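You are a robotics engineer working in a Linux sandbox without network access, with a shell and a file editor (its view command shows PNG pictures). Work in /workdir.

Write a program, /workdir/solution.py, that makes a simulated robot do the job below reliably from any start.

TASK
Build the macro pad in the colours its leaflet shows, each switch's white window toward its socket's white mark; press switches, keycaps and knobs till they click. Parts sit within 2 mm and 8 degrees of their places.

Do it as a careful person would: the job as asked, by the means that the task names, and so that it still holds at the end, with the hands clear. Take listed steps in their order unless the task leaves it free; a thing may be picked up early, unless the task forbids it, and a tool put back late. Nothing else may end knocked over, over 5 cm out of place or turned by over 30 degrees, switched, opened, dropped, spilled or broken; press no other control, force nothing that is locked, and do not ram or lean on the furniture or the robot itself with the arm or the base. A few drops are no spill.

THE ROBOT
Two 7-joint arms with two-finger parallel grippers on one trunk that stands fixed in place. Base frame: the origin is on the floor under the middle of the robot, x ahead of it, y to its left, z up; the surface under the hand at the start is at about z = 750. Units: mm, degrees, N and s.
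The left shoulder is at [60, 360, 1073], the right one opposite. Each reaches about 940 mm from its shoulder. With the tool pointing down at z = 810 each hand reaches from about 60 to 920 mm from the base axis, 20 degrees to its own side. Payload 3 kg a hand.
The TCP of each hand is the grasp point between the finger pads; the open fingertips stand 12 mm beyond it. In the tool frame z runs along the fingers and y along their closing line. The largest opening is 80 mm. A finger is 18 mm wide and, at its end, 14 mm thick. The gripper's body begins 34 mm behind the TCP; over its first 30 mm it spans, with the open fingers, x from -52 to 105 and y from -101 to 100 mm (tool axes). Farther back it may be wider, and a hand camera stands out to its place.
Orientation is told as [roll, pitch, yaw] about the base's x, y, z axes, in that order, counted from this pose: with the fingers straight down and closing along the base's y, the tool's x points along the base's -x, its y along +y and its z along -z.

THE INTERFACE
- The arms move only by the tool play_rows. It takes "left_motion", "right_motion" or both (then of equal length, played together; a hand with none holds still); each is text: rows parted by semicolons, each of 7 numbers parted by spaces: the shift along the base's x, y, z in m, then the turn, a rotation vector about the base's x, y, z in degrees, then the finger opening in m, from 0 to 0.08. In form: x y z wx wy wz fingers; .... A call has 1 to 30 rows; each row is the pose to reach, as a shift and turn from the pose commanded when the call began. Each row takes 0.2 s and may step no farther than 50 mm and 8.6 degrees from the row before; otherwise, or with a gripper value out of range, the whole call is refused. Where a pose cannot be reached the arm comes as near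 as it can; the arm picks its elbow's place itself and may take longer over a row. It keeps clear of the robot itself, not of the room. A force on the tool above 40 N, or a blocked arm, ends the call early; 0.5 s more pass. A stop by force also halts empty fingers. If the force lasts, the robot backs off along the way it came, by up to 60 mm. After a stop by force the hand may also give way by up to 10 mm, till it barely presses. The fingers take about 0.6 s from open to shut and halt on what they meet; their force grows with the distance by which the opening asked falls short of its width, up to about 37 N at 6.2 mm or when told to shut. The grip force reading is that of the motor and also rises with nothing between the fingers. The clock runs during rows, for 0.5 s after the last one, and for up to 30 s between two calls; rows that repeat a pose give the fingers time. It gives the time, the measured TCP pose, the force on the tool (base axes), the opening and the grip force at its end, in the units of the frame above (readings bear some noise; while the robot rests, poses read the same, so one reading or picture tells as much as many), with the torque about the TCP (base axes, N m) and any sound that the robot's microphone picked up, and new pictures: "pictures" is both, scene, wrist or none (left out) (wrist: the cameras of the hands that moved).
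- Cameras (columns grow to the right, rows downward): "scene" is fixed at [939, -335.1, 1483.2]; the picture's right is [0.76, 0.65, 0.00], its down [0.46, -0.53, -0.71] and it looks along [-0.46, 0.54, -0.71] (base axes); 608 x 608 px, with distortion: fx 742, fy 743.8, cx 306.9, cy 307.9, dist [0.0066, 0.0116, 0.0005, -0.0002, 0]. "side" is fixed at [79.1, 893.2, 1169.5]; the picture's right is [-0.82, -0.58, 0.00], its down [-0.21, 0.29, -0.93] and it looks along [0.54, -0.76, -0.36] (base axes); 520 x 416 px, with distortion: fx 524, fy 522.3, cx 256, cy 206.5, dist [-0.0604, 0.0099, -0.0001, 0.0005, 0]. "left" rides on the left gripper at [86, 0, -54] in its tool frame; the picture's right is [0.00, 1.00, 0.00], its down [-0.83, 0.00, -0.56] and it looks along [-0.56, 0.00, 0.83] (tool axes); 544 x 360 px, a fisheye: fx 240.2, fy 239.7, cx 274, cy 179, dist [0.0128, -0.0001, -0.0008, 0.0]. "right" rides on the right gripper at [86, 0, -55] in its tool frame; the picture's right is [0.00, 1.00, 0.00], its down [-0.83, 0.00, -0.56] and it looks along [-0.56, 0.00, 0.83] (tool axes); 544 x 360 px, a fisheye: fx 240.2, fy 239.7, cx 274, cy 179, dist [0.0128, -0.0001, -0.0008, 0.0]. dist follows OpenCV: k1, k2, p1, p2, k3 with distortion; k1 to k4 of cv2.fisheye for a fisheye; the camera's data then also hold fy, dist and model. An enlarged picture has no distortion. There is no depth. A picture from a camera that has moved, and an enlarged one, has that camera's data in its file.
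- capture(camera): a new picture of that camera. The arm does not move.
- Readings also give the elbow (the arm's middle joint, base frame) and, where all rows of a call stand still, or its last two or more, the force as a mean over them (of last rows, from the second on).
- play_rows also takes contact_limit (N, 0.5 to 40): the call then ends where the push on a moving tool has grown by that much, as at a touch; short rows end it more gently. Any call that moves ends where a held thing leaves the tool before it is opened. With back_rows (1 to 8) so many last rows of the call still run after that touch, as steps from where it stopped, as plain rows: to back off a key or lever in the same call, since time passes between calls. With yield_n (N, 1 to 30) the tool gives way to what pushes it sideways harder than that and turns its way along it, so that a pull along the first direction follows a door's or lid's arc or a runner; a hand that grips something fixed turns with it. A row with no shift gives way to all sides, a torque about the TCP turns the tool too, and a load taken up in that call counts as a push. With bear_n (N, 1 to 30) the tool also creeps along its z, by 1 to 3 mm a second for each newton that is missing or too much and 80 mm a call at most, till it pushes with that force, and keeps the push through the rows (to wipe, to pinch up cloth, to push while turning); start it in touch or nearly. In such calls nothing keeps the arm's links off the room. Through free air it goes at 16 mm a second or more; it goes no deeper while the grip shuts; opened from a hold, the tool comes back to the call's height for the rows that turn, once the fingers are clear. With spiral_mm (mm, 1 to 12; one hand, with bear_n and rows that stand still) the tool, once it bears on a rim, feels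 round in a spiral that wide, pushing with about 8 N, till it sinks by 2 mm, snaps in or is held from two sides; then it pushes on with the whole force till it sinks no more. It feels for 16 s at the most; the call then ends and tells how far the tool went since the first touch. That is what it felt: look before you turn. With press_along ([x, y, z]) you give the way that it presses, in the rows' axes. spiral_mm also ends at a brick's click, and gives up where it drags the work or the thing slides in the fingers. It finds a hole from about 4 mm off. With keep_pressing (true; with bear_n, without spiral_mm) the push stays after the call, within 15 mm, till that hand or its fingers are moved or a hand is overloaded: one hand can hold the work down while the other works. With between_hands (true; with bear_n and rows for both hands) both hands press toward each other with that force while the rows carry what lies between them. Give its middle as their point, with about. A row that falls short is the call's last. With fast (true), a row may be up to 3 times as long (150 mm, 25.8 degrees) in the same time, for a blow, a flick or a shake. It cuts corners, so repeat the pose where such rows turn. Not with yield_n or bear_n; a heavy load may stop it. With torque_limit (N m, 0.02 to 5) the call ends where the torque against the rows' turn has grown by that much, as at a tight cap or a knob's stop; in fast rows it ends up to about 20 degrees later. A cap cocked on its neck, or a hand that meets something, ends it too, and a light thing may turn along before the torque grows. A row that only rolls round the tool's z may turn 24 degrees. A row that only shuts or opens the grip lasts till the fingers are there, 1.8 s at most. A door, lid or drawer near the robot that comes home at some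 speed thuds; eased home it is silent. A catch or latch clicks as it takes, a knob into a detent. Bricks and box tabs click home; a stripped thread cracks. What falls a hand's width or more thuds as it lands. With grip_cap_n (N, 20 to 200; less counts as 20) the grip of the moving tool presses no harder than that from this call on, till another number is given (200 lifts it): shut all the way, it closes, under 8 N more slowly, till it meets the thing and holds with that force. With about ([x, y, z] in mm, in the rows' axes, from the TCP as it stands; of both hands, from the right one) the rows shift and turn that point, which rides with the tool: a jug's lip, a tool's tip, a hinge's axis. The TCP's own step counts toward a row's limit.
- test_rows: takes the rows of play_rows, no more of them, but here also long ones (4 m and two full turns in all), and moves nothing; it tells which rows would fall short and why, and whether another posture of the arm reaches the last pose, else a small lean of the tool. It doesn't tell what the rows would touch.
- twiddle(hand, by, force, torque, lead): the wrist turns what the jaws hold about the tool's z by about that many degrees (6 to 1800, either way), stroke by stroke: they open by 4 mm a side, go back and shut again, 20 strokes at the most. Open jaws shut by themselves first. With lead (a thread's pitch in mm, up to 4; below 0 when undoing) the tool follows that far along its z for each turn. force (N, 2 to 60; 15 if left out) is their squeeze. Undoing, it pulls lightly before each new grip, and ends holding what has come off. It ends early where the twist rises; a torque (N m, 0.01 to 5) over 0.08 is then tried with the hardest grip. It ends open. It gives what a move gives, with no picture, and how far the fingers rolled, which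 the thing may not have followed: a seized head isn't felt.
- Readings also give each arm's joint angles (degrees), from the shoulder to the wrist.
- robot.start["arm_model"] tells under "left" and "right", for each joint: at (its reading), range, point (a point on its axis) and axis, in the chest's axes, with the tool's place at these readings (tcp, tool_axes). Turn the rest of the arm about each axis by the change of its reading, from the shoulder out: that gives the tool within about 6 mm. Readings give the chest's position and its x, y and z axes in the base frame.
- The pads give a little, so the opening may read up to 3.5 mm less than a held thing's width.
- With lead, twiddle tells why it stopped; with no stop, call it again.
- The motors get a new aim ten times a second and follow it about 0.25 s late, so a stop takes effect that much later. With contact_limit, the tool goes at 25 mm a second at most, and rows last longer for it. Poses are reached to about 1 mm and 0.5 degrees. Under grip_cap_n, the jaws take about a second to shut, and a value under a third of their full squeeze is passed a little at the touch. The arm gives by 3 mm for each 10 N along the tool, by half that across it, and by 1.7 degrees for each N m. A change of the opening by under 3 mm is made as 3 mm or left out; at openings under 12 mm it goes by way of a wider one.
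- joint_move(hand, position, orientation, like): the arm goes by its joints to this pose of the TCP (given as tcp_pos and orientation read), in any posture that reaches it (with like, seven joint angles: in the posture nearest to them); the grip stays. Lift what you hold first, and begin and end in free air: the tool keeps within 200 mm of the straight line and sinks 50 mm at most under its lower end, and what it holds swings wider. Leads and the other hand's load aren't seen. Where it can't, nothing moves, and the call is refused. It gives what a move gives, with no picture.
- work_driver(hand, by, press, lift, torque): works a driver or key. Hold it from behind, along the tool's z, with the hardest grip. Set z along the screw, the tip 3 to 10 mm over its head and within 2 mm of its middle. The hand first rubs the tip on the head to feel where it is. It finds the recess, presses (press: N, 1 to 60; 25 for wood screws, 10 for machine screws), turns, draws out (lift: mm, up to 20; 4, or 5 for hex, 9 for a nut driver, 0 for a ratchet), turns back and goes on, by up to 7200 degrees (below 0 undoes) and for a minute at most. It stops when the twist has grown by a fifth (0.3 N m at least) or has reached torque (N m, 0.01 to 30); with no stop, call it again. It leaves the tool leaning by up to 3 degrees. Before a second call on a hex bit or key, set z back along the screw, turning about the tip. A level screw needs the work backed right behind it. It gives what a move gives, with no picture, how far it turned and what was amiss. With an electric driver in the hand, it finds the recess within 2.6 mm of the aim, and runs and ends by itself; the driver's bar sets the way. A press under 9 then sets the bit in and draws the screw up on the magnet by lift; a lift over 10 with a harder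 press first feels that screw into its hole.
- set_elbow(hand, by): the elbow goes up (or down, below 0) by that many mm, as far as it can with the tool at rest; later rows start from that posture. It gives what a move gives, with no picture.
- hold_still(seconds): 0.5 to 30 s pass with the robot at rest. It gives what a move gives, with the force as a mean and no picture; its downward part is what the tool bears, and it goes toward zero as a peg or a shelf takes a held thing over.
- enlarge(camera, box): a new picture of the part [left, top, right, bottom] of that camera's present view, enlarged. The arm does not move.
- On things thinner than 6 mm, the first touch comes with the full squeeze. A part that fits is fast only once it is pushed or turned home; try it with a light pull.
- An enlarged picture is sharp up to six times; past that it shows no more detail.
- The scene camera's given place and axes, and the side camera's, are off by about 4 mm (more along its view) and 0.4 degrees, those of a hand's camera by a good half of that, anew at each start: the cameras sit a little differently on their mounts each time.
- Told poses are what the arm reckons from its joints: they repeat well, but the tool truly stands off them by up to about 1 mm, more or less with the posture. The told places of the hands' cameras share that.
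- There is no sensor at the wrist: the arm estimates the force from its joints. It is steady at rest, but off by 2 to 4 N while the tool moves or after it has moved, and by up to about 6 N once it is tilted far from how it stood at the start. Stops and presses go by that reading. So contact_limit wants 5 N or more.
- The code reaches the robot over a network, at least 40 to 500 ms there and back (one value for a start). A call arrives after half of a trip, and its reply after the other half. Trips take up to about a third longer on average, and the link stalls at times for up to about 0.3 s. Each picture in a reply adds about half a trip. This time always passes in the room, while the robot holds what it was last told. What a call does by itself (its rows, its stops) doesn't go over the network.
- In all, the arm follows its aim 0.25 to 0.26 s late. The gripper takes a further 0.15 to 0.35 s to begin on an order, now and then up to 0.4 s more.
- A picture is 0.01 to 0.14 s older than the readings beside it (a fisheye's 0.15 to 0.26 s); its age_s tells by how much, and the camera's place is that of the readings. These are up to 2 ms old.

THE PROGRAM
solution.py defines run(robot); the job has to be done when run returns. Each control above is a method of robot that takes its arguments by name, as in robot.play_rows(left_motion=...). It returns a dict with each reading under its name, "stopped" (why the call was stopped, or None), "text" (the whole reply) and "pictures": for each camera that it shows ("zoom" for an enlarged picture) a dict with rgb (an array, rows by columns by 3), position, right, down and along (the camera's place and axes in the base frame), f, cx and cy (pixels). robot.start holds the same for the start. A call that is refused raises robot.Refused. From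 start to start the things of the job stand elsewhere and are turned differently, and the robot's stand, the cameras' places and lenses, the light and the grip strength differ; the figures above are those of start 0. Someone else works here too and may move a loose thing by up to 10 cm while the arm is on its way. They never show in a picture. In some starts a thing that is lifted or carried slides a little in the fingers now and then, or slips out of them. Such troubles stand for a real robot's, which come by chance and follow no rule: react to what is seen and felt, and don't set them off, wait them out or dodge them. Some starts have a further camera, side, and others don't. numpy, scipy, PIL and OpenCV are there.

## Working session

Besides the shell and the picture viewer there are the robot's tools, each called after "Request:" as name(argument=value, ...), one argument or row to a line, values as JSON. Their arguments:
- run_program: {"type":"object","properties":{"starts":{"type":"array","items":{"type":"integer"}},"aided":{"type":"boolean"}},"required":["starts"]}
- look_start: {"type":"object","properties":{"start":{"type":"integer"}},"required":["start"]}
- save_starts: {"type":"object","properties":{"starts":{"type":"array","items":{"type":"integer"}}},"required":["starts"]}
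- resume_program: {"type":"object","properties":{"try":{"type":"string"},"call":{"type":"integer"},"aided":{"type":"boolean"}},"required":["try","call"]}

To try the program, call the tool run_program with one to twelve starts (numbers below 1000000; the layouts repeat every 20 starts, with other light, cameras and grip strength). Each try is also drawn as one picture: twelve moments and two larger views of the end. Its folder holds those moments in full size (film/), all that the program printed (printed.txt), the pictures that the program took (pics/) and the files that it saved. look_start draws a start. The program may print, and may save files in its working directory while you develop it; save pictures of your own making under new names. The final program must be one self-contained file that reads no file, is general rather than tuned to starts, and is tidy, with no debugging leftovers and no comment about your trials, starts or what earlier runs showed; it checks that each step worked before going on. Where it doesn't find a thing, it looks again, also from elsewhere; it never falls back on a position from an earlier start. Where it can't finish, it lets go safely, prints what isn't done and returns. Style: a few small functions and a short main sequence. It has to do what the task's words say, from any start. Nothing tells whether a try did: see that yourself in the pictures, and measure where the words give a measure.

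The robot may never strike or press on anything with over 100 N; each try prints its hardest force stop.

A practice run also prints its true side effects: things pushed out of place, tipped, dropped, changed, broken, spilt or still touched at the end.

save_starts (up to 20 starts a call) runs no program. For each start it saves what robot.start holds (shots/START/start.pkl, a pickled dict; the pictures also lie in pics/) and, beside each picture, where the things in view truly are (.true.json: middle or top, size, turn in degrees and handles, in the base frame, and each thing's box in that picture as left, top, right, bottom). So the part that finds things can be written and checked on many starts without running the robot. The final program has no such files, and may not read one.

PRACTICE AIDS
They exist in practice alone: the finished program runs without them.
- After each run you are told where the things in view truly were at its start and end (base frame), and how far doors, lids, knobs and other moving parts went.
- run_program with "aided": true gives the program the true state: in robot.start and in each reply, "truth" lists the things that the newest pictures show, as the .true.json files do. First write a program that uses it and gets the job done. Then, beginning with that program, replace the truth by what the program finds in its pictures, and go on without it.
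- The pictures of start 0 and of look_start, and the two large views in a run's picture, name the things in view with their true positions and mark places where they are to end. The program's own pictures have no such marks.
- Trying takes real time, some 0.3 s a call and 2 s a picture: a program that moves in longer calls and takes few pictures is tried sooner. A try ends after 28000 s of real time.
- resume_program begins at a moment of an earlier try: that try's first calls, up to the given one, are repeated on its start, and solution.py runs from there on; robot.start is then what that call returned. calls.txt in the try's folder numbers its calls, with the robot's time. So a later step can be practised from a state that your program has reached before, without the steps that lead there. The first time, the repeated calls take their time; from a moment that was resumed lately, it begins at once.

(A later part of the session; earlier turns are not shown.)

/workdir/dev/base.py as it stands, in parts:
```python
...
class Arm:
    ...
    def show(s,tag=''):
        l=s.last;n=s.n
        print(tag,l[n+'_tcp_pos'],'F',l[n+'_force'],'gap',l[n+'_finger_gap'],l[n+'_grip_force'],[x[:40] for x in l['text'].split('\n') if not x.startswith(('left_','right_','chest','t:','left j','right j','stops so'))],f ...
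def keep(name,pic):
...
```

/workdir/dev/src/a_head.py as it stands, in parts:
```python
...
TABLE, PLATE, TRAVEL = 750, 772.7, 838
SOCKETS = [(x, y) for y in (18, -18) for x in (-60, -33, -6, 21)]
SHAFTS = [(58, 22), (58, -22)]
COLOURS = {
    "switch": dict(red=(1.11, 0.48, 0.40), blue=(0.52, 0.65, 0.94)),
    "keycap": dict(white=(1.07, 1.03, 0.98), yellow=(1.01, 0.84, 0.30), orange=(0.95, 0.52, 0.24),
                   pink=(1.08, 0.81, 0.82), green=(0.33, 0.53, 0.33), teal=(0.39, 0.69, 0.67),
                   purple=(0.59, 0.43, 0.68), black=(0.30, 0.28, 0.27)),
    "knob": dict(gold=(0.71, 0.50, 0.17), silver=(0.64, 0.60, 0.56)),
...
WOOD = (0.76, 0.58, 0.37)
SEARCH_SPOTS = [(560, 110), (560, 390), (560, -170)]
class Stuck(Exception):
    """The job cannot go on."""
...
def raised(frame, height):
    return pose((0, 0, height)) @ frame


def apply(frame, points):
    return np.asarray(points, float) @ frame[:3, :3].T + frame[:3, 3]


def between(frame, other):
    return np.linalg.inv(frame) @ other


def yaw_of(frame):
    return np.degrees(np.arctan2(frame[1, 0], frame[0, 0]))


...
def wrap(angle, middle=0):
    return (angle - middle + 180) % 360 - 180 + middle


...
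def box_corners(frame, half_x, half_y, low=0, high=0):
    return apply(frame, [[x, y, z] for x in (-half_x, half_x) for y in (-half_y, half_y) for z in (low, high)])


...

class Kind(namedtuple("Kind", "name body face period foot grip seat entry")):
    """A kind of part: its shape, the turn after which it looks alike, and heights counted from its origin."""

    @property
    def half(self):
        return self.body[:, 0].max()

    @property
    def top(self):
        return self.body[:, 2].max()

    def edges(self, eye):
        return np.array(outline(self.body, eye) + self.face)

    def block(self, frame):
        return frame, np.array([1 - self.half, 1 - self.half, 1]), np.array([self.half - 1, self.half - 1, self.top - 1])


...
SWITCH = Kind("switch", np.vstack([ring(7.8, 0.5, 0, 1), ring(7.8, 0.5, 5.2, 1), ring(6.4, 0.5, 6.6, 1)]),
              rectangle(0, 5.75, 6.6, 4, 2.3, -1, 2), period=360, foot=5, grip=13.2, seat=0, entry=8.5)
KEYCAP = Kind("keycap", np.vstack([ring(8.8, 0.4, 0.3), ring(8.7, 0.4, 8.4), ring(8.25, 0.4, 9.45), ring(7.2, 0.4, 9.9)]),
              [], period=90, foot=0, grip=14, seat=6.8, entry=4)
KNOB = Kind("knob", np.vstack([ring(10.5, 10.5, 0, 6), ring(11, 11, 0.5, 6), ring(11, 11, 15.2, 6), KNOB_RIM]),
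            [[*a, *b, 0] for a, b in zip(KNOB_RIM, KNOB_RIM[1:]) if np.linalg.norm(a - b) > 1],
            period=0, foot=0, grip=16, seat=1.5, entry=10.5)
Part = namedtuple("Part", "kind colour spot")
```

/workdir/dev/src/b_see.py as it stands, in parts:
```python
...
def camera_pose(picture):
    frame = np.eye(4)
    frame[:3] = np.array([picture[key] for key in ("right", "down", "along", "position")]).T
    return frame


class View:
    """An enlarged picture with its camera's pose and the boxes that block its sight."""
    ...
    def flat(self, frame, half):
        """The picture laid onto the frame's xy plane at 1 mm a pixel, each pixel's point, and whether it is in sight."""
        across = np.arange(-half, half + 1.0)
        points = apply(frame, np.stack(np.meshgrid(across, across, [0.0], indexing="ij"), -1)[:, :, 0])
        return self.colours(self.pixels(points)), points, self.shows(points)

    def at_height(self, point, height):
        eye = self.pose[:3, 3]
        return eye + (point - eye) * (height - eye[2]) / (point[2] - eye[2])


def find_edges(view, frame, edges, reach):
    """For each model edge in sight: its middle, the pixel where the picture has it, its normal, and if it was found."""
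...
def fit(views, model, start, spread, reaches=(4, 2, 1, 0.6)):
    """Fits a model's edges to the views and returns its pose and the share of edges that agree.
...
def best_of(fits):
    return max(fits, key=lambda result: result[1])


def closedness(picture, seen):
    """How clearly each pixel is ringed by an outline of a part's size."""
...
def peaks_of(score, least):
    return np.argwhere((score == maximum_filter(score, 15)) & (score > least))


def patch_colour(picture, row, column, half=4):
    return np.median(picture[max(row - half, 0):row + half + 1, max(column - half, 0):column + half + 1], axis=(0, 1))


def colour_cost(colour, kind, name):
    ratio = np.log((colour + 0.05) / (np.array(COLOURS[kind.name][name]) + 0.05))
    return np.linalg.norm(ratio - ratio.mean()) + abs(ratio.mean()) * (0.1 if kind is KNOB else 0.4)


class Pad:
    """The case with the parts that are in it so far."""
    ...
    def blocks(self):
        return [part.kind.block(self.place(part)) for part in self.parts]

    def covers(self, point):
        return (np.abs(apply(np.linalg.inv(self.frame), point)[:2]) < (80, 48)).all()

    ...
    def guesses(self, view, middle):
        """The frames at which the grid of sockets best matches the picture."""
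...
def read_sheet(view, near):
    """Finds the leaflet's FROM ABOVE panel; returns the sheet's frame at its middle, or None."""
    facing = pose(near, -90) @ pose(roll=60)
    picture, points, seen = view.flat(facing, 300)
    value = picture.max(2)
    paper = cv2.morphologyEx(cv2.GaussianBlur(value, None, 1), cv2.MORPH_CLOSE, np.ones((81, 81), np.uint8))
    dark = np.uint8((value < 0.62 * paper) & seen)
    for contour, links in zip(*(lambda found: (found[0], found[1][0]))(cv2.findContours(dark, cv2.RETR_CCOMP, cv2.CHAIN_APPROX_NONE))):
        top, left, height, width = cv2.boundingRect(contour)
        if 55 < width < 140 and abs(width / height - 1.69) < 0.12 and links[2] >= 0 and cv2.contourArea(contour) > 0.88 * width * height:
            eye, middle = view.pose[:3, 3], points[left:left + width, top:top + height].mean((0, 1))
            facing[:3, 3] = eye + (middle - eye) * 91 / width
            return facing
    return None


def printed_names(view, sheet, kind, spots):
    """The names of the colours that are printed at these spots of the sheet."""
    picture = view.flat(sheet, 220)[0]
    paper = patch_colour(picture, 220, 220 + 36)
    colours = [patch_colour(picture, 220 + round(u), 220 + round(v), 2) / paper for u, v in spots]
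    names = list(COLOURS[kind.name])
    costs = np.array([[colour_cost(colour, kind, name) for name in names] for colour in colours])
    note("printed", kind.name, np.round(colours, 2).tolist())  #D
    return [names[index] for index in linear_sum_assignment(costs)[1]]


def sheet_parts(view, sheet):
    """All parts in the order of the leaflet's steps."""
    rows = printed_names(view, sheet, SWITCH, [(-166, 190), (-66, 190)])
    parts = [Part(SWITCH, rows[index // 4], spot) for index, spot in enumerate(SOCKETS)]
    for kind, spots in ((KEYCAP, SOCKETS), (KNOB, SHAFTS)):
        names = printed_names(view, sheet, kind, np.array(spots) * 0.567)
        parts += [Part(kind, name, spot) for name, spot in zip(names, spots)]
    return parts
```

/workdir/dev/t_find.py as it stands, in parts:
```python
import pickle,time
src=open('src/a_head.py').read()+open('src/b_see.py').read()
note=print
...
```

```bash
cd /workdir/dev/src; python - <<'E'
import re
s=open('a_head.py').read()
s=s.replace('"name body face period foot grip seat entry"','"name body face yaws turns grip seat entry"')
s=s.replace('A kind of part: its shape, the turn after which it looks alike, and heights counted from its origin.','A kind of part: its shape, yaws to seek it at, turns it may be fitted with, and heights of its underside.')
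s=s.replace('period=360, foot=5, grip=13.2, seat=0, entry=8.5','yaws=range(0, 360, 15), turns=(0,), grip=13.2, seat=0, entry=8.5')
s=s.replace('period=90, foot=0, grip=14, seat=6.8, entry=4','yaws=range(0, 90, 15), turns=(0, 180), grip=14, seat=6.8, entry=4')
s=s.replace('period=0, foot=0, grip=16, seat=1.5, entry=10.5','yaws=(0,), turns=(0, 180), grip=16, seat=1.5, entry=10.5')
open('a_head.py','w').write(s)
s=open('b_see.py').read()
s=s.replace('''    note("printed", kind.name, np.round(colours, 2).tolist())  #D
    return [names[index] for index in linear_sum_assignment(costs)[1]]
''','''    chosen = linear_sum_assignment(costs)
    note("printed", kind.name, costs[chosen])  #D
    return [names[index] for index in chosen[1]] if costs[chosen].max() < 0.5 else []
''')
s=s.replace('''    parts = [Part(SWITCH, rows[index // 4], spot) for index, spot in enumerate(SOCKETS)]
''','''    parts = [Part(SWITCH, name, spot) for name, spot in zip(np.repeat(rows, 4), SOCKETS)]
''')
s=s.replace('''    for contour, links in zip(*(lambda found: (found[0], found[1][0]))(cv2.findContours(dark, cv2.RETR_CCOMP, cv2.CHAIN_APPROX_NONE))):
''','''    for contour in cv2.findContours(dark, cv2.RETR_LIST, cv2.CHAIN_APPROX_NONE)[0]:
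''').replace(' and links[2] >= 0','')
s+='''

def sightings(view, middle, part, on_tray):
    """Points where something of the part's size and colour lies, the likeliest first. The trays' wood sets the white."""
    picture, points, seen = view.flat(pose((*middle, PLATE + 13)), 200)
    hue, saturation, _ = cv2.split(cv2.cvtColor(picture / 255, cv2.COLOR_RGB2HSV))
    wood = cv2.morphologyEx(np.uint8(seen & (hue > 18) & (hue < 50) & (saturation > 0.38)), cv2.MORPH_OPEN, np.ones((3, 3)))
    trays = np.zeros_like(wood)
    for contour in cv2.findContours(wood, cv2.RETR_EXTERNAL, cv2.CHAIN_APPROX_SIMPLE)[0]:
        if min(cv2.minAreaRect(contour)[1]) > 60:
            cv2.fillConvexPoly(trays, cv2.convexHull(contour), 1)
    if not trays.any():
        return []
    white, found = np.median(picture[wood & trays > 0], axis=0) / WOOD, []
    ringed, inside = closedness(picture, seen) * seen, cv2.erode(trays, np.ones((25, 25)))
    for row, column in peaks_of(ringed, 0.04):
        colour = patch_colour(picture, row, column) / white
        cost, name = min((colour_cost(colour, part.kind, name), name) for name in COLOURS[part.kind.name])
        if name == part.colour and cost < 0.4 and inside[row, column] == on_tray:
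            found.append((cost - 2 * min(ringed[row, column], 0.1), tuple(points[row, column])))
    note("sightings", part.colour, [(round(float(c), 2), int(p[0]), int(p[1])) for c, p in sorted(found)])  #D
    return [np.array(point) for _, point in sorted(found)]


def rough_pose(view, kind, point):
    """The pose of a part that stands near the point, from one picture taken from above."""
    picture, points, seen = view.flat(pose(point), 36)
    ringed = closedness(picture, seen) * seen * np.exp(-(np.linalg.norm(points - point, axis=2) / 30) ** 2)
    middle = points.reshape(-1, 3)[ringed.argmax()]
    starts = [pose(view.at_height(middle, height + kind.top / 2) - (0, 0, kind.top / 2), yaw)
              for height in (PLATE + 8, TABLE + 5) for yaw in kind.yaws]
    return best_of(fit([view], kind, start, [4, 4, 8, 0, 0, 10 * (kind is not KNOB)]) for start in starts)
'''
open('b_see.py','w').write(s)
E
cat > c_move.py <<'E'


# Moving

class Hand:
    """One arm with its gripper and camera. Its frame has the base's axes when the fingers point down."""

    def __init__(self, robot, name):
        self.robot, self.name, self.side = robot, name, 1 if name == "left" else -1
        self.reply, self.lens = robot.start, robot.start["pictures"][name]
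        self.aim, self.opening, self.clicked = self.pose, 80, False
        self.mount, self.correction = between(self.pose, camera_pose(self.lens)), np.eye(4)

    @property
    def pose(self):
        roll, pitch, yaw = self.reply[self.name + "_orientation"]
        return pose(self.reply[self.name + "_tcp_pos"], yaw, pitch, roll)

    @property
    def gap(self):
        return self.reply[self.name + "_finger_gap"]

    def distance(self, point):
        return np.hypot(point[0] - 60, point[1] - 360 * self.side)

    def twist(self, frame):
        """How far the wrist stands from the middle of its range at this pose."""
        bearing = np.degrees(np.arctan2(frame[1, 3] - 360 * self.side, frame[0, 3] - 60))
        return wrap(yaw_of(frame) - bearing + 45 * self.side)

    def move(self, target=None, opening=None, step=40, rest=1, **options):
        """One straight move; tells whether the hand arrived."""
        target = self.aim if target is None else target
        self.opening = self.opening if opening is None else opening
        shift = target[:3, 3] - self.aim[:3, 3]
        turn = Rotation.from_matrix(target[:3, :3] @ self.aim[:3, :3].T).as_rotvec(degrees=True)
        count = min(int(max(np.linalg.norm(shift) / step, np.linalg.norm(turn) / 8)) + 1, 30 - rest)
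        shares = np.minimum(np.arange(1, count + rest + 1) / count, 1)
        rows = [[*share * shift / 1000, *share * turn, self.opening / 1000] for share in shares]
        motion = "; ".join(" ".join(f"{value:.6f}" for value in row) for row in rows)
        self.reply = self.robot.play_rows(**{self.name + "_motion": motion}, **options)
        self.clicked |= any(line.startswith("heard") and ("snap" in line or "click" in line)
                            for line in self.reply["text"].splitlines())
        arrived = not self.reply["stopped"] and np.linalg.norm((self.pose - target)[:3, 3]) < 2.5
        log_move(self, target, options)  #D
        self.aim = target if arrived else self.pose
        return arrived

    def rise(self):
        if self.aim[2, 3] < TRAVEL - 1:
            self.move(raised(self.aim, TRAVEL - self.aim[2, 3]), step=20, rest=0)

    def travel(self, target, opening=None):
        """Goes to the target by a way that clears the trays and keeps within the wrist's range."""
        self.rise()
        above = raised(target, max(TRAVEL - target[2, 3], 0))
        swing = wrap(yaw_of(above) - yaw_of(self.aim), self.twist(above) - self.twist(self.aim))
        if abs(swing) > 150:
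            self.move(pose((self.aim + above)[:3, 3] / 2, yaw_of(self.aim) + swing / 2), opening, rest=0)
        arrived = self.move(above, opening, rest=2)
        return arrived and (target[2, 3] >= TRAVEL or self.move(target, step=5, rest=2, contact_limit=10))

    def settle(self, target):
        """Takes out what is left between the hand and a target close by."""
        for _ in range(3):
            error = (target - self.pose)[:3, 3]
            if np.abs(error[:2]).max() < 0.25 and np.abs(target - self.pose)[:3, :3].max() < 0.012:
                break
            self.move(pose(self.aim[:3, 3] + error - target[:3, 3]) @ target, step=5, rest=2)

    def lower(self, height, force=7, step=2):
        """Goes straight down to this height or till it touches; returns how far above the height it ended."""
        self.move(raised(self.aim, height - self.pose[2, 3]), step=step, contact_limit=force)
        return self.pose[2, 3] - height

    def park(self):
        home = pose((420, 450 * self.side, 1020))
        if not np.allclose(self.aim, home):
            self.travel(home)

    def look(self, points, blocks=()):
        """An enlarged picture round the points."""
        local = apply(np.linalg.inv(self.pose @ self.mount @ self.correction), points)
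        off_axis = np.linalg.norm(local[:, :2], axis=1, keepdims=True)
        angle = np.arctan2(off_axis, local[:, 2:])
        radius = angle if self.lens.get("model") == "fisheye" else np.tan(np.minimum(angle, 1.3))
        pixels = [self.lens["cx"], self.lens["cy"]] + self.lens["f"] * radius * local[:, :2] / off_axis
        size = np.array(self.lens["rgb"].shape[1::-1])
        low, high = np.clip(pixels.min(0), 0, size - 40), np.clip(pixels.max(0), 40, size)
        box = [int(value) for value in (*low, *np.maximum(high, low + 40))]
        picture = self.robot.enlarge(camera=self.name, box=box)["pictures"]["zoom"]
        fingers = [(self.pose @ pose(yaw=yaw) @ pose((0, self.gap / 2, 0)), np.array(low), np.array(high))
                   for yaw in (0, 180) for low, high in (((-10, 1, -12.5), (10, 16, 16)), ((-13, 10, 8), (13, 45, 50)))]
        return View(picture, self.correction, fingers + list(blocks))
E
cat > d_job.py <<'E'


# The job

class Bench:
    """The two hands and what is known of the pad and the leaflet."""

    def __init__(self, robot):
        self.left, self.right = Hand(robot, "left"), Hand(robot, "right")
        self.pad, self.sheet, self.ready, self.last_spot = Pad(), None, [], {}

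    def take(self, hand):
        (self.right if hand is self.left else self.left).park()
        return hand

    def nearest(self, *points):
        return self.take(min(self.ready, key=lambda hand: max(hand.distance(point) for point in points)))

    def clearance(self, frame):
        """The room between the gripper's body and the leaflet."""
        body = [[x, y * side, 34] for x, y in ((25, 100), (-25, 100), (52, 25), (-105, 25)) for side in (1, -1)]
        points = apply(between(self.sheet, frame), body)
        return np.where((points[:, 0] > -385) & (points[:, 0] < 85), points[:, 2], 100).min()

    def strain(self, hand, frame):
        twist = abs(hand.twist(frame))
        return twist / 10 + max(twist - 135, 0) * 3 + max(4 - self.clearance(frame), 0) * 10


def survey(hand, spot):
    hand.travel(pose((*spot, 1030), 0, 20))
    return hand.look(box_corners(pose((*spot, PLATE)), 180, 180))


def find_pad(hand, pad):
    spots = SEARCH_SPOTS + [(500, 20), (500, 220)]
    for spot in spots if pad.frame is None else [pad.frame[:2, 3]] + spots:
        view = survey(hand, spot)
        frame, quality = best_of(fit([view], pad, guess, [5, 5, 3, 0, 0, 4], (6, 4, 2, 1.2)) for guess in pad.guesses(view, spot))
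        note("find_pad", frame, quality); show("find", view, frame, pad)  #D
        if quality > 0.55:
            pad.frame = pose((*view.at_height(frame[:3, 3], PLATE)[:2], PLATE), yaw_of(frame))
            return
    raise Stuck("the case is not to be seen")


def read_leaflet(bench):
    hand, (x, y) = bench.take(bench.left), bench.pad.frame[:2, 3]
    for back, aside in ((20, 0), (50, -60), (50, 60), (90, -130), (90, 130)):
        hand.travel(pose((x - back, y + aside, 930), 0, -30), opening=80)
        view = hand.look(box_corners(pose((x + 190, y + aside, 860)), 0, 240, -130, 130))
        bench.sheet = read_sheet(view, (x + 190, y, 860))
        parts = [] if bench.sheet is None else sheet_parts(view, bench.sheet)
        if len(parts) == 2 * len(SOCKETS) + len(SHAFTS):
            return parts
    raise Stuck("the leaflet cannot be read")


def calibrate(bench, hand):
    """Learns how the hand's camera truly sits, from four views of the case."""
    pad = bench.pad
    for _ in range(3):
        views, middle = [], apply(pad.frame, (-10, 0, 0))
        for yaw, pitch, ahead, up in ((45, 0, 0, 70), (0, 30, 20, 110), (0, -15, -40, 70), (-90, 0, 0, 70)):
            hand.travel(pose(middle, yaw * hand.side) @ pose((ahead, 0, up), 0, pitch), opening=80)
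            views.append(hand.look(box_corners(pad.frame @ pose((-15, 0, 0)), 60, 42)))
        frame, quality = fit(views, pad, pad.frame, [5, 5, 5, 0, 0, 3, 4, 4, 4, 0.3, 0.3, 0.3], (7, 5, 3, 1.5, 0.8))
        shares = [fit([view], pad, frame, [0.1, 0.1, 0.1], (0.8,))[1] for view in views]
        note("calibrate", hand.name, frame, quality, np.array(shares), between(views[0].told, views[0].pose)[:3, 3])  #D
        if min(shares) > 0.5:
            pad.frame, hand.correction = frame, between(views[0].told, views[0].pose)
            bench.ready.append(hand)
            return
        find_pad(hand, pad)
    raise Stuck(f"the {hand.name} camera does not agree with itself about the case")


def candidates(bench, part):
    """Looks over the trays, then over the rest of the table, and yields the points where the part may lie."""
    spots = [bench.last_spot.get(part.kind.name, SEARCH_SPOTS[1 if part.kind is SWITCH else 2])] + SEARCH_SPOTS
    for on_tray in (True, False):
        for spot in spots:
            view = survey(bench.nearest(spot), spot)
            for point in sightings(view, spot, part, on_tray)[:4]:
                if not bench.pad.covers(point) and bench.clearance(pose(point + (45, 0, 55))) > 5:
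                    yield point


def choose_grasp(bench, hand, part, found, attempt):
    """The hand's pose on the part, and the part's pose as it is to be counted from then on."""
    options = []
    for quarter in (0, 180) if part.kind is SWITCH else (0, 90, 180, 270):
        grasp = found @ pose((0, 0, part.kind.grip), quarter)
        turned = found if part.kind is SWITCH else found @ pose(yaw=quarter)
        ends = [bench.pad.place(part) @ pose(yaw=turn) @ between(turned, grasp) for turn in part.kind.turns]
        cost = bench.strain(hand, grasp) + min(bench.strain(hand, end) for end in ends) + 20 * abs(grasp[0, 0])
        options.append((cost, quarter, turned))
    options = sorted(options, key=lambda option: option[0])
    _, quarter, turned = [option for option in options if option[0] < options[0][0] + 40][:2][::-1 if attempt % 2 else 1][0]
    return turned, pose((0, 0, part.kind.grip), quarter if part.kind is SWITCH else 0)


def grasp_at(bench, hand, part, point, attempt):
    """Takes the part if it stands at the point; returns its pose in the hand and where it stood, or None."""
    kind = part.kind
    hand.travel(pose(point + (45, 0, 55)), opening=2 * kind.half + 25)
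    views = [hand.look(box_corners(pose(point), 32, 32))]
    found, quality = rough_pose(views[0], kind, point)
    note("rough", found, quality); show("rough", views[0], found, kind)  #D
    if quality < 0.5:
        return None
    found, grip = choose_grasp(bench, hand, part, found, attempt)
    hand.travel(raised(found @ grip, 24))
    views.append(hand.look(box_corners(found, 20, 20, 0, 12)))
    found, quality = fit(views, kind, found, [3, 3, 4, 0, 0, 4 * (kind is not KNOB)])
    note("fine", found, quality); show("fine", views[1], found, kind)  #D
    if quality < 0.5:
        return None
    grasp = found @ grip
    hand.move(raised(grasp, kind.top + 6), opening=2 * kind.half + 3, step=5, rest=3, contact_limit=10)
    hand.settle(raised(grasp, kind.top + 6))
    if hand.lower(grasp[2, 3], step=3) > 1.5:
        note("BLOCKED")  #D
        return None
    hand.move(opening=0, rest=2)
    held = between(hand.pose, found)
    note("held", held, hand.gap)  #D
    held = pose((held[0, 3] * (kind is not KNOB), 0, held[2, 3]), yaw_of(grip))
    return (held, found) if holds(hand, kind) else None


def holds(hand, kind):
    return abs(hand.gap + 0.8 - 2 * kind.half) < 2


def pick(bench, part):
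    for attempt, point in enumerate(candidates(bench, part)):
        hand = bench.nearest(point, bench.pad.place(part)[:3, 3])
        taken = grasp_at(bench, hand, part, point, attempt)
        if taken:
            bench.last_spot[part.kind.name] = point[:2] - (20, 0)
            return (hand, *taken)
        if hand.opening == 0:
            hand.move(opening=2 * part.kind.half + 5, rest=2)
    raise Stuck(f"no {part.colour} {part.kind.name} could be picked up")


def track_pad(hand, pad, blocks):
    """Measures the case anew from where the hand is; tells whether it was still there."""
    view = hand.look(box_corners(pad.frame, 80, 48), pad.blocks() + blocks)
    frame, quality = fit([view], pad, pad.frame, [4, 4, 0.7, 0, 0, 3], (5, 3, 1.5, 0.8))
    note("track", frame, quality); show("track", view, frame, pad)  #D
    if quality > 0.5:
        pad.frame = frame
    return quality > 0.5


def pose_in_hand(hand, kind, held):
    view = hand.look(box_corners(hand.pose @ held, 16, 16, -4, 14))
    frame, quality = fit([view], kind, hand.pose @ held, [0.4, 0.6, 1.5, 0, 2, 0], (3, 1.5, 0.8))
    note("in hand", between(held, between(hand.pose, frame)), quality, hand.gap); show("held", view, frame, kind)  #D
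    return between(hand.pose, frame) if quality > 0.4 else held


def seat_pose(bench, hand, part, held):
    poses = [bench.pad.place(part) @ pose(yaw=turn) @ np.linalg.inv(held) for turn in part.kind.turns]
    return min(poses, key=lambda frame: bench.strain(hand, frame))


def insert(bench, hand, part, held):
    """Carries the part to its place and presses it till it clicks."""
    kind = part.kind
    hand.rise()  #D
    pose_in_hand(hand, kind, held)  #D
    for _ in range(4):
        hand.travel(raised(seat_pose(bench, hand, part, held), 55 - kind.seat))
        if not holds(hand, kind):
            return False
        if not track_pad(hand, bench.pad, [kind.block(hand.pose @ held)]):
            find_pad(hand, bench.pad)
            continue
        hand.move(raised(seat_pose(bench, hand, part, held), kind.entry + 8), step=5, rest=2, contact_limit=10)
        held = pose_in_hand(hand, kind, held)
        seat = seat_pose(bench, hand, part, held)
        hand.settle(raised(seat, hand.pose[2, 3] - seat[2, 3]))
        hand.clicked = False
        left = hand.lower(seat[2, 3] - 3) - 3
        note("TOUCH", kind.name, left, between(seat, hand.pose), "clear", bench.clearance(seat))  #D
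        if left < (7 if kind is KNOB else 3):
            for force in (15, 22, 29, 36):
                hand.lower(seat[2, 3] - 18, force, step=1.5)
                note("PRESS", force, hand.clicked, between(seat, hand.pose))  #D
                if hand.clicked:
                    return True
        hand.rise()
    return False


def sits(hand, pad, part):
    """Whether a picture shows the part at its place."""
    hand.move(raised(hand.aim, 24), step=12, rest=2)
    place = pad.place(part)
    view = hand.look(box_corners(place, 20, 20, 0, 12), pad.blocks())
    frame, quality = fit([view], part.kind, place, [0.3, 0.6, 2, 0, 0, 3], (3, 1.5, 0.8))
    note("SITS", part.kind.name, between(place, frame), quality); show("sits", view, frame, part.kind)  #D
    return quality > 0.4 and np.linalg.norm((frame - place)[:3, 3]) < 2


def install(bench, part):
    for _ in range(3):
        note("=====", part.colour, part.kind.name, part.spot)  #D
        hand, held, origin = pick(bench, part)
        if insert(bench, hand, part, held):
            hand.move(opening=hand.gap + 6, rest=2)
            sits(hand, bench.pad, part)
            bench.pad.parts.append(part)
            return
        if holds(hand, part.kind):
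            hand.travel(raised(origin @ np.linalg.inv(held), 12))
            hand.lower(hand.pose[2, 3] - 16)
        hand.move(opening=2 * part.kind.half + 5, rest=2)
    raise Stuck(f"the {part.colour} {part.kind.name} does not go home")


def run(robot):
    bench, parts = Bench(robot), []
    try:
        find_pad(bench.take(bench.left), bench.pad)
        parts = read_leaflet(bench)
        for hand in (bench.right, bench.left):
            if hand.distance(bench.pad.frame[:3, 3]) < 740:
                calibrate(bench, bench.take(hand))
        for part in parts:
            install(bench, part)
        print("The macro pad is built.")
    except (Stuck, robot.Refused) as trouble:
        missing = [f"{part.colour} {part.kind.name}" for part in parts if part not in bench.pad.parts]
        print(f"Not finished: {trouble}. Still to fit: {', '.join(missing) or 'all parts'}.")
    final_look(bench)  #D
    bench.left.park()
    bench.right.park()
E
cat > z_debug.py <<'E'


import os, pickle, time
np.set_printoptions(suppress=True, linewidth=250, precision=2)
_LOG = []; _N = [0, 0]
def _f(a):
    if isinstance(a, np.ndarray) and a.shape == (4, 4):
        r = Rotation.from_matrix(a[:3, :3]).as_euler("xyz", degrees=True)
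        return "[%.2f %.2f %.2f|r%.1f p%.1f y%.1f]" % (*a[:3, 3], *r)
    if isinstance(a, (float, np.floating)): return "%.2f" % a
    return str(a)
def note(*a):
    if not _LOG: _LOG.append(open("log.txt", "w"))
    print("#%d" % _N[1], *[_f(x) for x in a], file=_LOG[0], flush=True)
def log_move(h, target, options):
    r = h.reply
    extra = [l[:110] for l in r["text"].split("\n") if l and not l.startswith(("left_", "right_", "chest", "t:", "left j", "right j", "stops so", "truth"))]
    note("   .", h.name[0], "t%.0f" % r["t"], h.pose, "err", (h.pose - target)[:3, 3], "gap", h.gap, "F", r[h.name + "_force"], options or "", extra or "")
def show(tag, v, frame, model):
    im = np.clip(v.rgb, 0, 255).astype(np.uint8).copy(); E = model.edges(between(frame, v.pose)[:3, 3])
    P, F, N, ok = find_edges(v, frame, E, .8); q = v.pixels(apply(frame, P)) if len(P) else []
    for a, b, n, o in zip(q, F, N, ok):
        t = np.array([n[1], -n[0]]); t = t / np.linalg.norm(t) * 4; good = o and abs((a - b) @ n) < .35
        cv2.line(im, tuple(np.int32((a - t) * 16)), tuple(np.int32((a + t) * 16)), (0, 255, 0) if good else (255, 0, 255), 1, cv2.LINE_AA, 4)
    name = "%03d_%s" % (_N[1], tag); cv2.putText(im, name, (5, 15), 0, .5, (255, 255, 0))
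    cv2.imwrite("o" + name + ".jpg", im[..., ::-1])
    pickle.dump(dict(rgb=cv2.imencode(".png", v.rgb.astype(np.uint8))[1], focal=v.focal, centre=v.centre, told=v.told, pose=v.pose, blocks=v.blocks, frame=frame), open("v" + name + ".pkl", "wb"))
def final_look(b):
    if b.pad.frame is None: return
    h = b.take(b.left); m = b.pad.frame[:3, 3]
    h.travel(pose(m + (10, 0, 110), 0, 10), opening=80); v = h.look(box_corners(b.pad.frame, 85, 55)); cv2.imwrite("final.jpg", v.rgb[..., ::-1])
_run = run
def run(robot):
    class Proxy:
        start, Refused = robot.start, robot.Refused
        def __getattr__(self, name):
            def call(**k):
                _N[1] += 1
                return getattr(robot, name)(**k)
            return call
    _run(Proxy())
E
cd ..; cat > build.py <<'E'
import glob,sys,re
files=sorted(glob.glob('/workdir/dev/src/*.py'))
if 'final' in sys.argv:
    text=''.join(open(f).read() for f in files if not f.endswith('z_debug.py'))
    text=''.join(l for l in text.splitlines(True) if not l.rstrip().endswith('#D'))
else: text=''.join(open(f).read() for f in files)
compile(text,'s','exec'); open('/workdir/solution.py','w').write(text); print(len(text.splitlines()),'lines')
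E
python build.py
```

```text
742 lines
```

Request:
run_program(
  starts=[0,2],
)

```text
start 0: the program ran to its end; ended at 302 s after 187 calls; force stops 0; side effects: none; picture: runs/009_start0/film.png
truly, at the start (base frame, mm): macro pad case middle [561.0, 205.0, 767.0], turned -82.0 degrees; red key switch middle [621.0, 530.0, 788.0], turned -90.0 degrees; white keycap middle [569.0, 14.0, 779.0], turned -90.0 degrees; red key switch middle [569.0, 480.0, 788.0], turned -90.0 degrees; yellow keycap middle [621.0, -35.0, 779.0], turned -90.0 degrees; red key switch middle [621.0, 430.0, 788.0], turned -90.0 degrees; orange keycap middle [569.0, -84.0, 779.0], turned -90.0 degrees; red key switch middle [569.0, 380.0, 788.0], turned -90.0 degrees; pink keycap middle [621.0, 63.0, 779.0], turned -90.0 degrees; blue key switch middle [569.0, 530.0, 788.0], turned -90.0 degrees; green keycap middle [621.0, -84.0, 779.0], turned -90.0 degrees; blue key switch middle [621.0, 480.0, 788.0], turned -90.0 degrees; teal keycap middle [569.0, 63.0, 779.0], turned -90.0 degrees; blue key switch middle [569.0, 430.0, 788.0], turned -90.0 degrees; purple keycap middle [621.0, 14.0, 779.0], turned -90.0 degrees; blue key switch middle [621.0, 380.0, 788.0], turned -90.0 degrees
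truly, at the end (base frame, mm): macro pad case middle [560.0, 206.0, 767.0], turned -81.0 degrees; red key switch middle [624.0, 362.0, 790.0], turned 4.0 degrees; white keycap middle [569.0, 14.0, 779.0], turned -90.0 degrees; red key switch middle [577.0, 214.0, 774.0], turned -81.0 degrees; yellow keycap middle [621.0, -35.0, 779.0], turned -90.0 degrees; red key switch middle [569.0, 268.0, 774.0], turned -81.0 degrees; orange keycap middle [569.0, -84.0, 779.0], turned -90.0 degrees; red key switch middle [573.0, 241.0, 774.0], turned -82.0 degrees; pink keycap middle [621.0, 63.0, 779.0], turned -90.0 degrees; blue key switch middle [569.0, 530.0, 788.0], turned -90.0 degrees; green keycap middle [621.0, -84.0, 779.0], turned -90.0 degrees; blue key switch middle [621.0, 480.0, 788.0], turned -90.0 degrees; teal keycap middle [569.0, 63.0, 779.0], turned -90.0 degrees; blue key switch middle [569.0, 430.0, 788.0], turned -90.0 degrees; purple keycap middle [621.0, 14.0, 779.0], turned -90.0 degrees; blue key switch middle [621.0, 380.0, 788.0], turned -92.0 degrees
Not finished: no red switch could be picked up. Still to fit: red switch, blue switch, blue switch, blue switch, blue switch, white keycap, yellow keycap, orange keycap, pink keycap, green keycap, teal keycap, purple keycap, black keycap, gold knob, silver knob.
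[ WARN:0@313.846] global loadsave.cpp:1063 imwrite_ Unsupported depth image for selected encoder is fallbacked to CV_8U.

start 2: the program ran to its end; ended at 919 s after 568 calls; force stops 4, the hardest at 51 N; side effects: none; picture: runs/009_start2/film.png
truly, at the start (base frame, mm): macro pad case middle [612.0, 36.0, 767.0], turned -1.0 degrees; red key switch middle [671.0, 380.0, 788.0], turned -90.0 degrees; white keycap middle [623.0, -132.0, 779.0], turned -90.0 degrees; red key switch middle [619.0, 330.0, 788.0], turned -90.0 degrees; yellow keycap middle [675.0, -181.0, 779.0], turned -90.0 degrees; red key switch middle [671.0, 280.0, 788.0], turned -90.0 degrees; orange keycap middle [623.0, -230.0, 779.0], turned -90.0 degrees; red key switch middle [619.0, 230.0, 788.0], turned -90.0 degrees; pink keycap middle [675.0, -83.0, 779.0], turned -90.0 degrees; blue key switch middle [619.0, 380.0, 788.0], turned -90.0 degrees; green keycap middle [675.0, -230.0, 779.0], turned -90.0 degrees; blue key switch middle [671.0, 330.0, 788.0], turned -90.0 degrees; teal keycap middle [623.0, -83.0, 779.0], turned -90.0 degrees; blue key switch middle [619.0, 280.0, 788.0], turned -90.0 degrees; purple keycap middle [675.0, -132.0, 779.0], turned -90.0 degrees; blue key switch middle [671.0, 230.0, 788.0], turned -90.0 degrees
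truly, at the end (base frame, mm): macro pad case middle [611.0, 35.0, 767.0], turned -1.0 degrees; red key switch middle [632.0, 53.0, 774.0], turned -1.0 degrees; white keycap middle [551.0, 54.0, 784.0], turned 179.0 degrees; red key switch middle [551.0, 54.0, 774.0], turned -1.0 degrees; yellow keycap middle [578.0, 53.0, 784.0], turned 179.0 degrees; red key switch middle [578.0, 53.0, 774.0], turned -1.0 degrees; orange keycap middle [605.0, 53.0, 784.0], turned 180.0 degrees; red key switch middle [605.0, 53.0, 774.0], turned -1.0 degrees; pink keycap middle [632.0, 53.0, 784.0], turned 180.0 degrees; blue key switch middle [550.0, 18.0, 774.0], turned -1.0 degrees; green keycap middle [550.0, 18.0, 784.0], turned 179.0 degrees; blue key switch middle [577.0, 18.0, 774.0], turned -1.0 degrees; teal keycap middle [577.0, 18.0, 784.0], turned 179.0 degrees; blue key switch middle [604.0, 17.0, 774.0], turned -1.0 degrees; purple keycap middle [604.0, 17.0, 784.0], turned 179.0 degrees; blue key switch middle [631.0, 17.0, 774.0], turned -1.0 degrees
The macro pad is built.
[ WARN:0@1104.555] global loadsave.cpp:1063 imwrite_ Unsupported depth image for selected encoder is fallbacked to CV_8U.
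```

```bash
cd /workdir; grep -v '^#[0-9]*    \.' runs/009_start0/log.txt | cut -c1-170 | head -90
```

```text
#3 find_pad [563.23 207.71 769.50|r0.0 p0.0 y-81.6] 0.96
#5 printed switch [0.25 0.39]
#5 printed keycap [0.11 0.1  0.09 0.18 0.15 0.3  0.23 0.24]
#5 printed knob [0.28 0.12]
#13 calibrate left [560.81 204.88 772.74|r0.0 p0.0 y-81.9] 0.88 [0.93 0.93 0.9  0.9 ] [-1.35 -0.68 -3.67]
#13 ===== red switch (-60, 18)
#15 sightings red [(-0.11, 622, 429), (-0.09, 622, 529), (0.02, 570, 480), (0.07, 569, 379)]
#17 rough [622.22 429.88 786.31|r0.0 p0.0 y-90.2] 0.86
#20 fine [621.43 429.85 787.87|r0.0 p0.0 y-90.2] 0.84
#26 held [0.15 0.27 -12.83|r0.2 p-0.0 y0.0] 14.40
#28 in hand [0.28 0.23 0.25|r-0.0 p1.8 y0.0] 0.70 14.40
#30 track [560.62 204.79 772.45|r0.0 p0.0 y-81.8] 0.82
#32 in hand [0.24 0.10 -0.53|r0.0 p1.5 y0.0] 0.71 14.40
#36 TOUCH switch 2.30 [0.06 -0.32 2.30|r0.0 p0.3 y0.0] clear 46.59
#37 PRESS 15 False [0.03 0.19 2.30|r0.0 p0.3 y0.0]
#38 PRESS 22 False [-0.22 -0.08 1.81|r0.0 p0.3 y0.0]
#39 PRESS 29 True [-0.11 -0.20 -1.00|r0.0 p0.2 y0.0]
#42 SITS switch [0.10 0.05 0.83|r0.0 p0.0 y0.1] 0.92
#42 ===== red switch (-33, 18)
#45 sightings red [(-0.14, 569, 379), (-0.06, 569, 480), (0.03, 622, 530)]
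#47 rough [569.87 380.09 786.68|r0.0 p0.0 y-90.2] 0.86
#50 fine [569.45 380.05 787.91|r0.0 p0.0 y-90.1] 0.81
#56 held [-0.70 0.15 -13.49|r0.0 p0.2 y0.2] 14.40
#58 in hand [0.21 -0.05 -0.66|r-0.0 p1.1 y-0.0] 0.70 14.40
#60 track [560.40 204.85 772.64|r0.0 p0.0 y-81.8] 0.86
#62 in hand [0.31 -0.02 -0.14|r0.0 p1.7 y-0.0] 0.74 14.40
#66 TOUCH switch 2.32 [-0.31 0.10 2.33|r-0.1 p-0.2 y-0.2] clear 43.59
#67 PRESS 15 True [-0.57 0.03 0.94|r-0.1 p-0.1 y-0.2]
#70 SITS switch [0.11 0.14 0.63|r0.0 p0.0 y-0.2] 0.93
#70 ===== red switch (-6, 18)
#73 sightings red [(-0.11, 622, 528), (0.03, 570, 480)]
#75 rough [622.21 529.97 786.63|r0.0 p0.0 y-90.1] 0.89
#78 fine [621.62 529.96 787.74|r0.0 p0.0 y-90.1] 0.84
#84 held [0.09 0.04 -13.46|r0.1 p0.2 y-0.1] 14.40
#86 in hand [0.25 0.23 -0.16|r-0.0 p1.6 y-0.0] 0.74 14.40
#88 ===== red switch (-6, 18)
#90 sightings red [(-0.13, 568, 479)]
#92 rough [569.88 480.12 786.31|r0.0 p0.0 y-90.2] 0.87
#95 fine [569.49 480.06 787.67|r0.0 p0.0 y-90.3] 0.80
#101 held [0.78 0.48 -14.03|r-0.1 p-0.2 y0.3] 14.40
#103 in hand [0.26 -0.06 -0.07|r-0.0 p1.2 y0.0] 0.75 14.40
#105 track [560.35 205.38 772.79|r0.0 p0.0 y-81.8] 0.88
#107 in hand [0.23 0.38 -0.25|r-0.0 p1.5 y-0.0] 0.76 14.40
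#111 TOUCH switch 1.96 [0.25 0.03 1.95|r0.1 p0.0 y0.0] clear 41.13
#112 PRESS 15 False [0.32 0.52 1.85|r0.1 p0.0 y0.0]
#113 PRESS 22 True [-0.01 0.16 -0.84|r0.1 p0.0 y0.0]
#116 SITS switch [0.13 -0.05 0.53|r0.0 p0.0 y0.3] 0.92
#116 ===== red switch (21, 18)
#119 sightings red []
#121 sightings red []
#123 sightings red []
#125 sightings red [(0.12, 566, -88)]
#127 rough [563.55 -84.74 791.04|r0.0 p0.0 y-0.1] 0.67
#130 fine [567.22 -84.51 787.89|r0.0 p0.0 y-2.8] 0.42
#133 sightings red [(0.19, 538, 555), (0.2, 535, 390), (0.22, 535, 434), (0.24, 535, 454), (0.24, 536, 505), (0.24, 537, 519), (0.24, 536, 488), (0.25, 536, 372), (0.27, 
#135 rough [541.15 551.73 769.51|r0.0 p0.0 y134.6] 0.53
#138 fine [539.89 552.12 772.75|r0.0 p0.0 y129.2] 0.54
#140 BLOCKED
#143 rough [543.84 389.82 755.93|r0.0 p0.0 y89.8] 0.54
#146 fine [545.66 389.00 751.72|r0.0 p0.0 y89.3] 0.25
#149 rough [542.26 432.57 767.04|r0.0 p0.0 y176.9] 0.53
#153 fine [542.25 431.93 766.95|r0.0 p0.0 y178.9] 0.39
#157 rough [529.31 456.46 790.94|r0.0 p0.0 y-125.7] 0.54
#160 fine [529.94 456.85 789.27|r0.0 p0.0 y-125.2] 0.31
#163 sightings red [(-0.07, 573, 209), (-0.07, 570, 235), (-0.03, 567, 260), (0.17, 565, -77)]
#165 rough [566.54 -83.68 784.87|r0.0 p0.0 y88.6] 0.68
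#168 fine [568.61 -83.78 783.93|r0.0 p0.0 y89.9] 0.40
#171 sightings red [(0.1, 566, 271), (0.12, 570, 246), (0.14, 574, 220), (0.21, 537, 352), (0.22, 536, 422), (0.24, 536, 471), (0.24, 536, 433), (0.25, 535, 392), (0.26, 
#173 rough [541.21 355.41 769.05|r0.0 p0.0 y62.4] 0.68
#176 fine [540.36 355.27 771.34|r0.0 p0.0 y61.7] 0.52
#181 BLOCKED
#184 sightings red []
```

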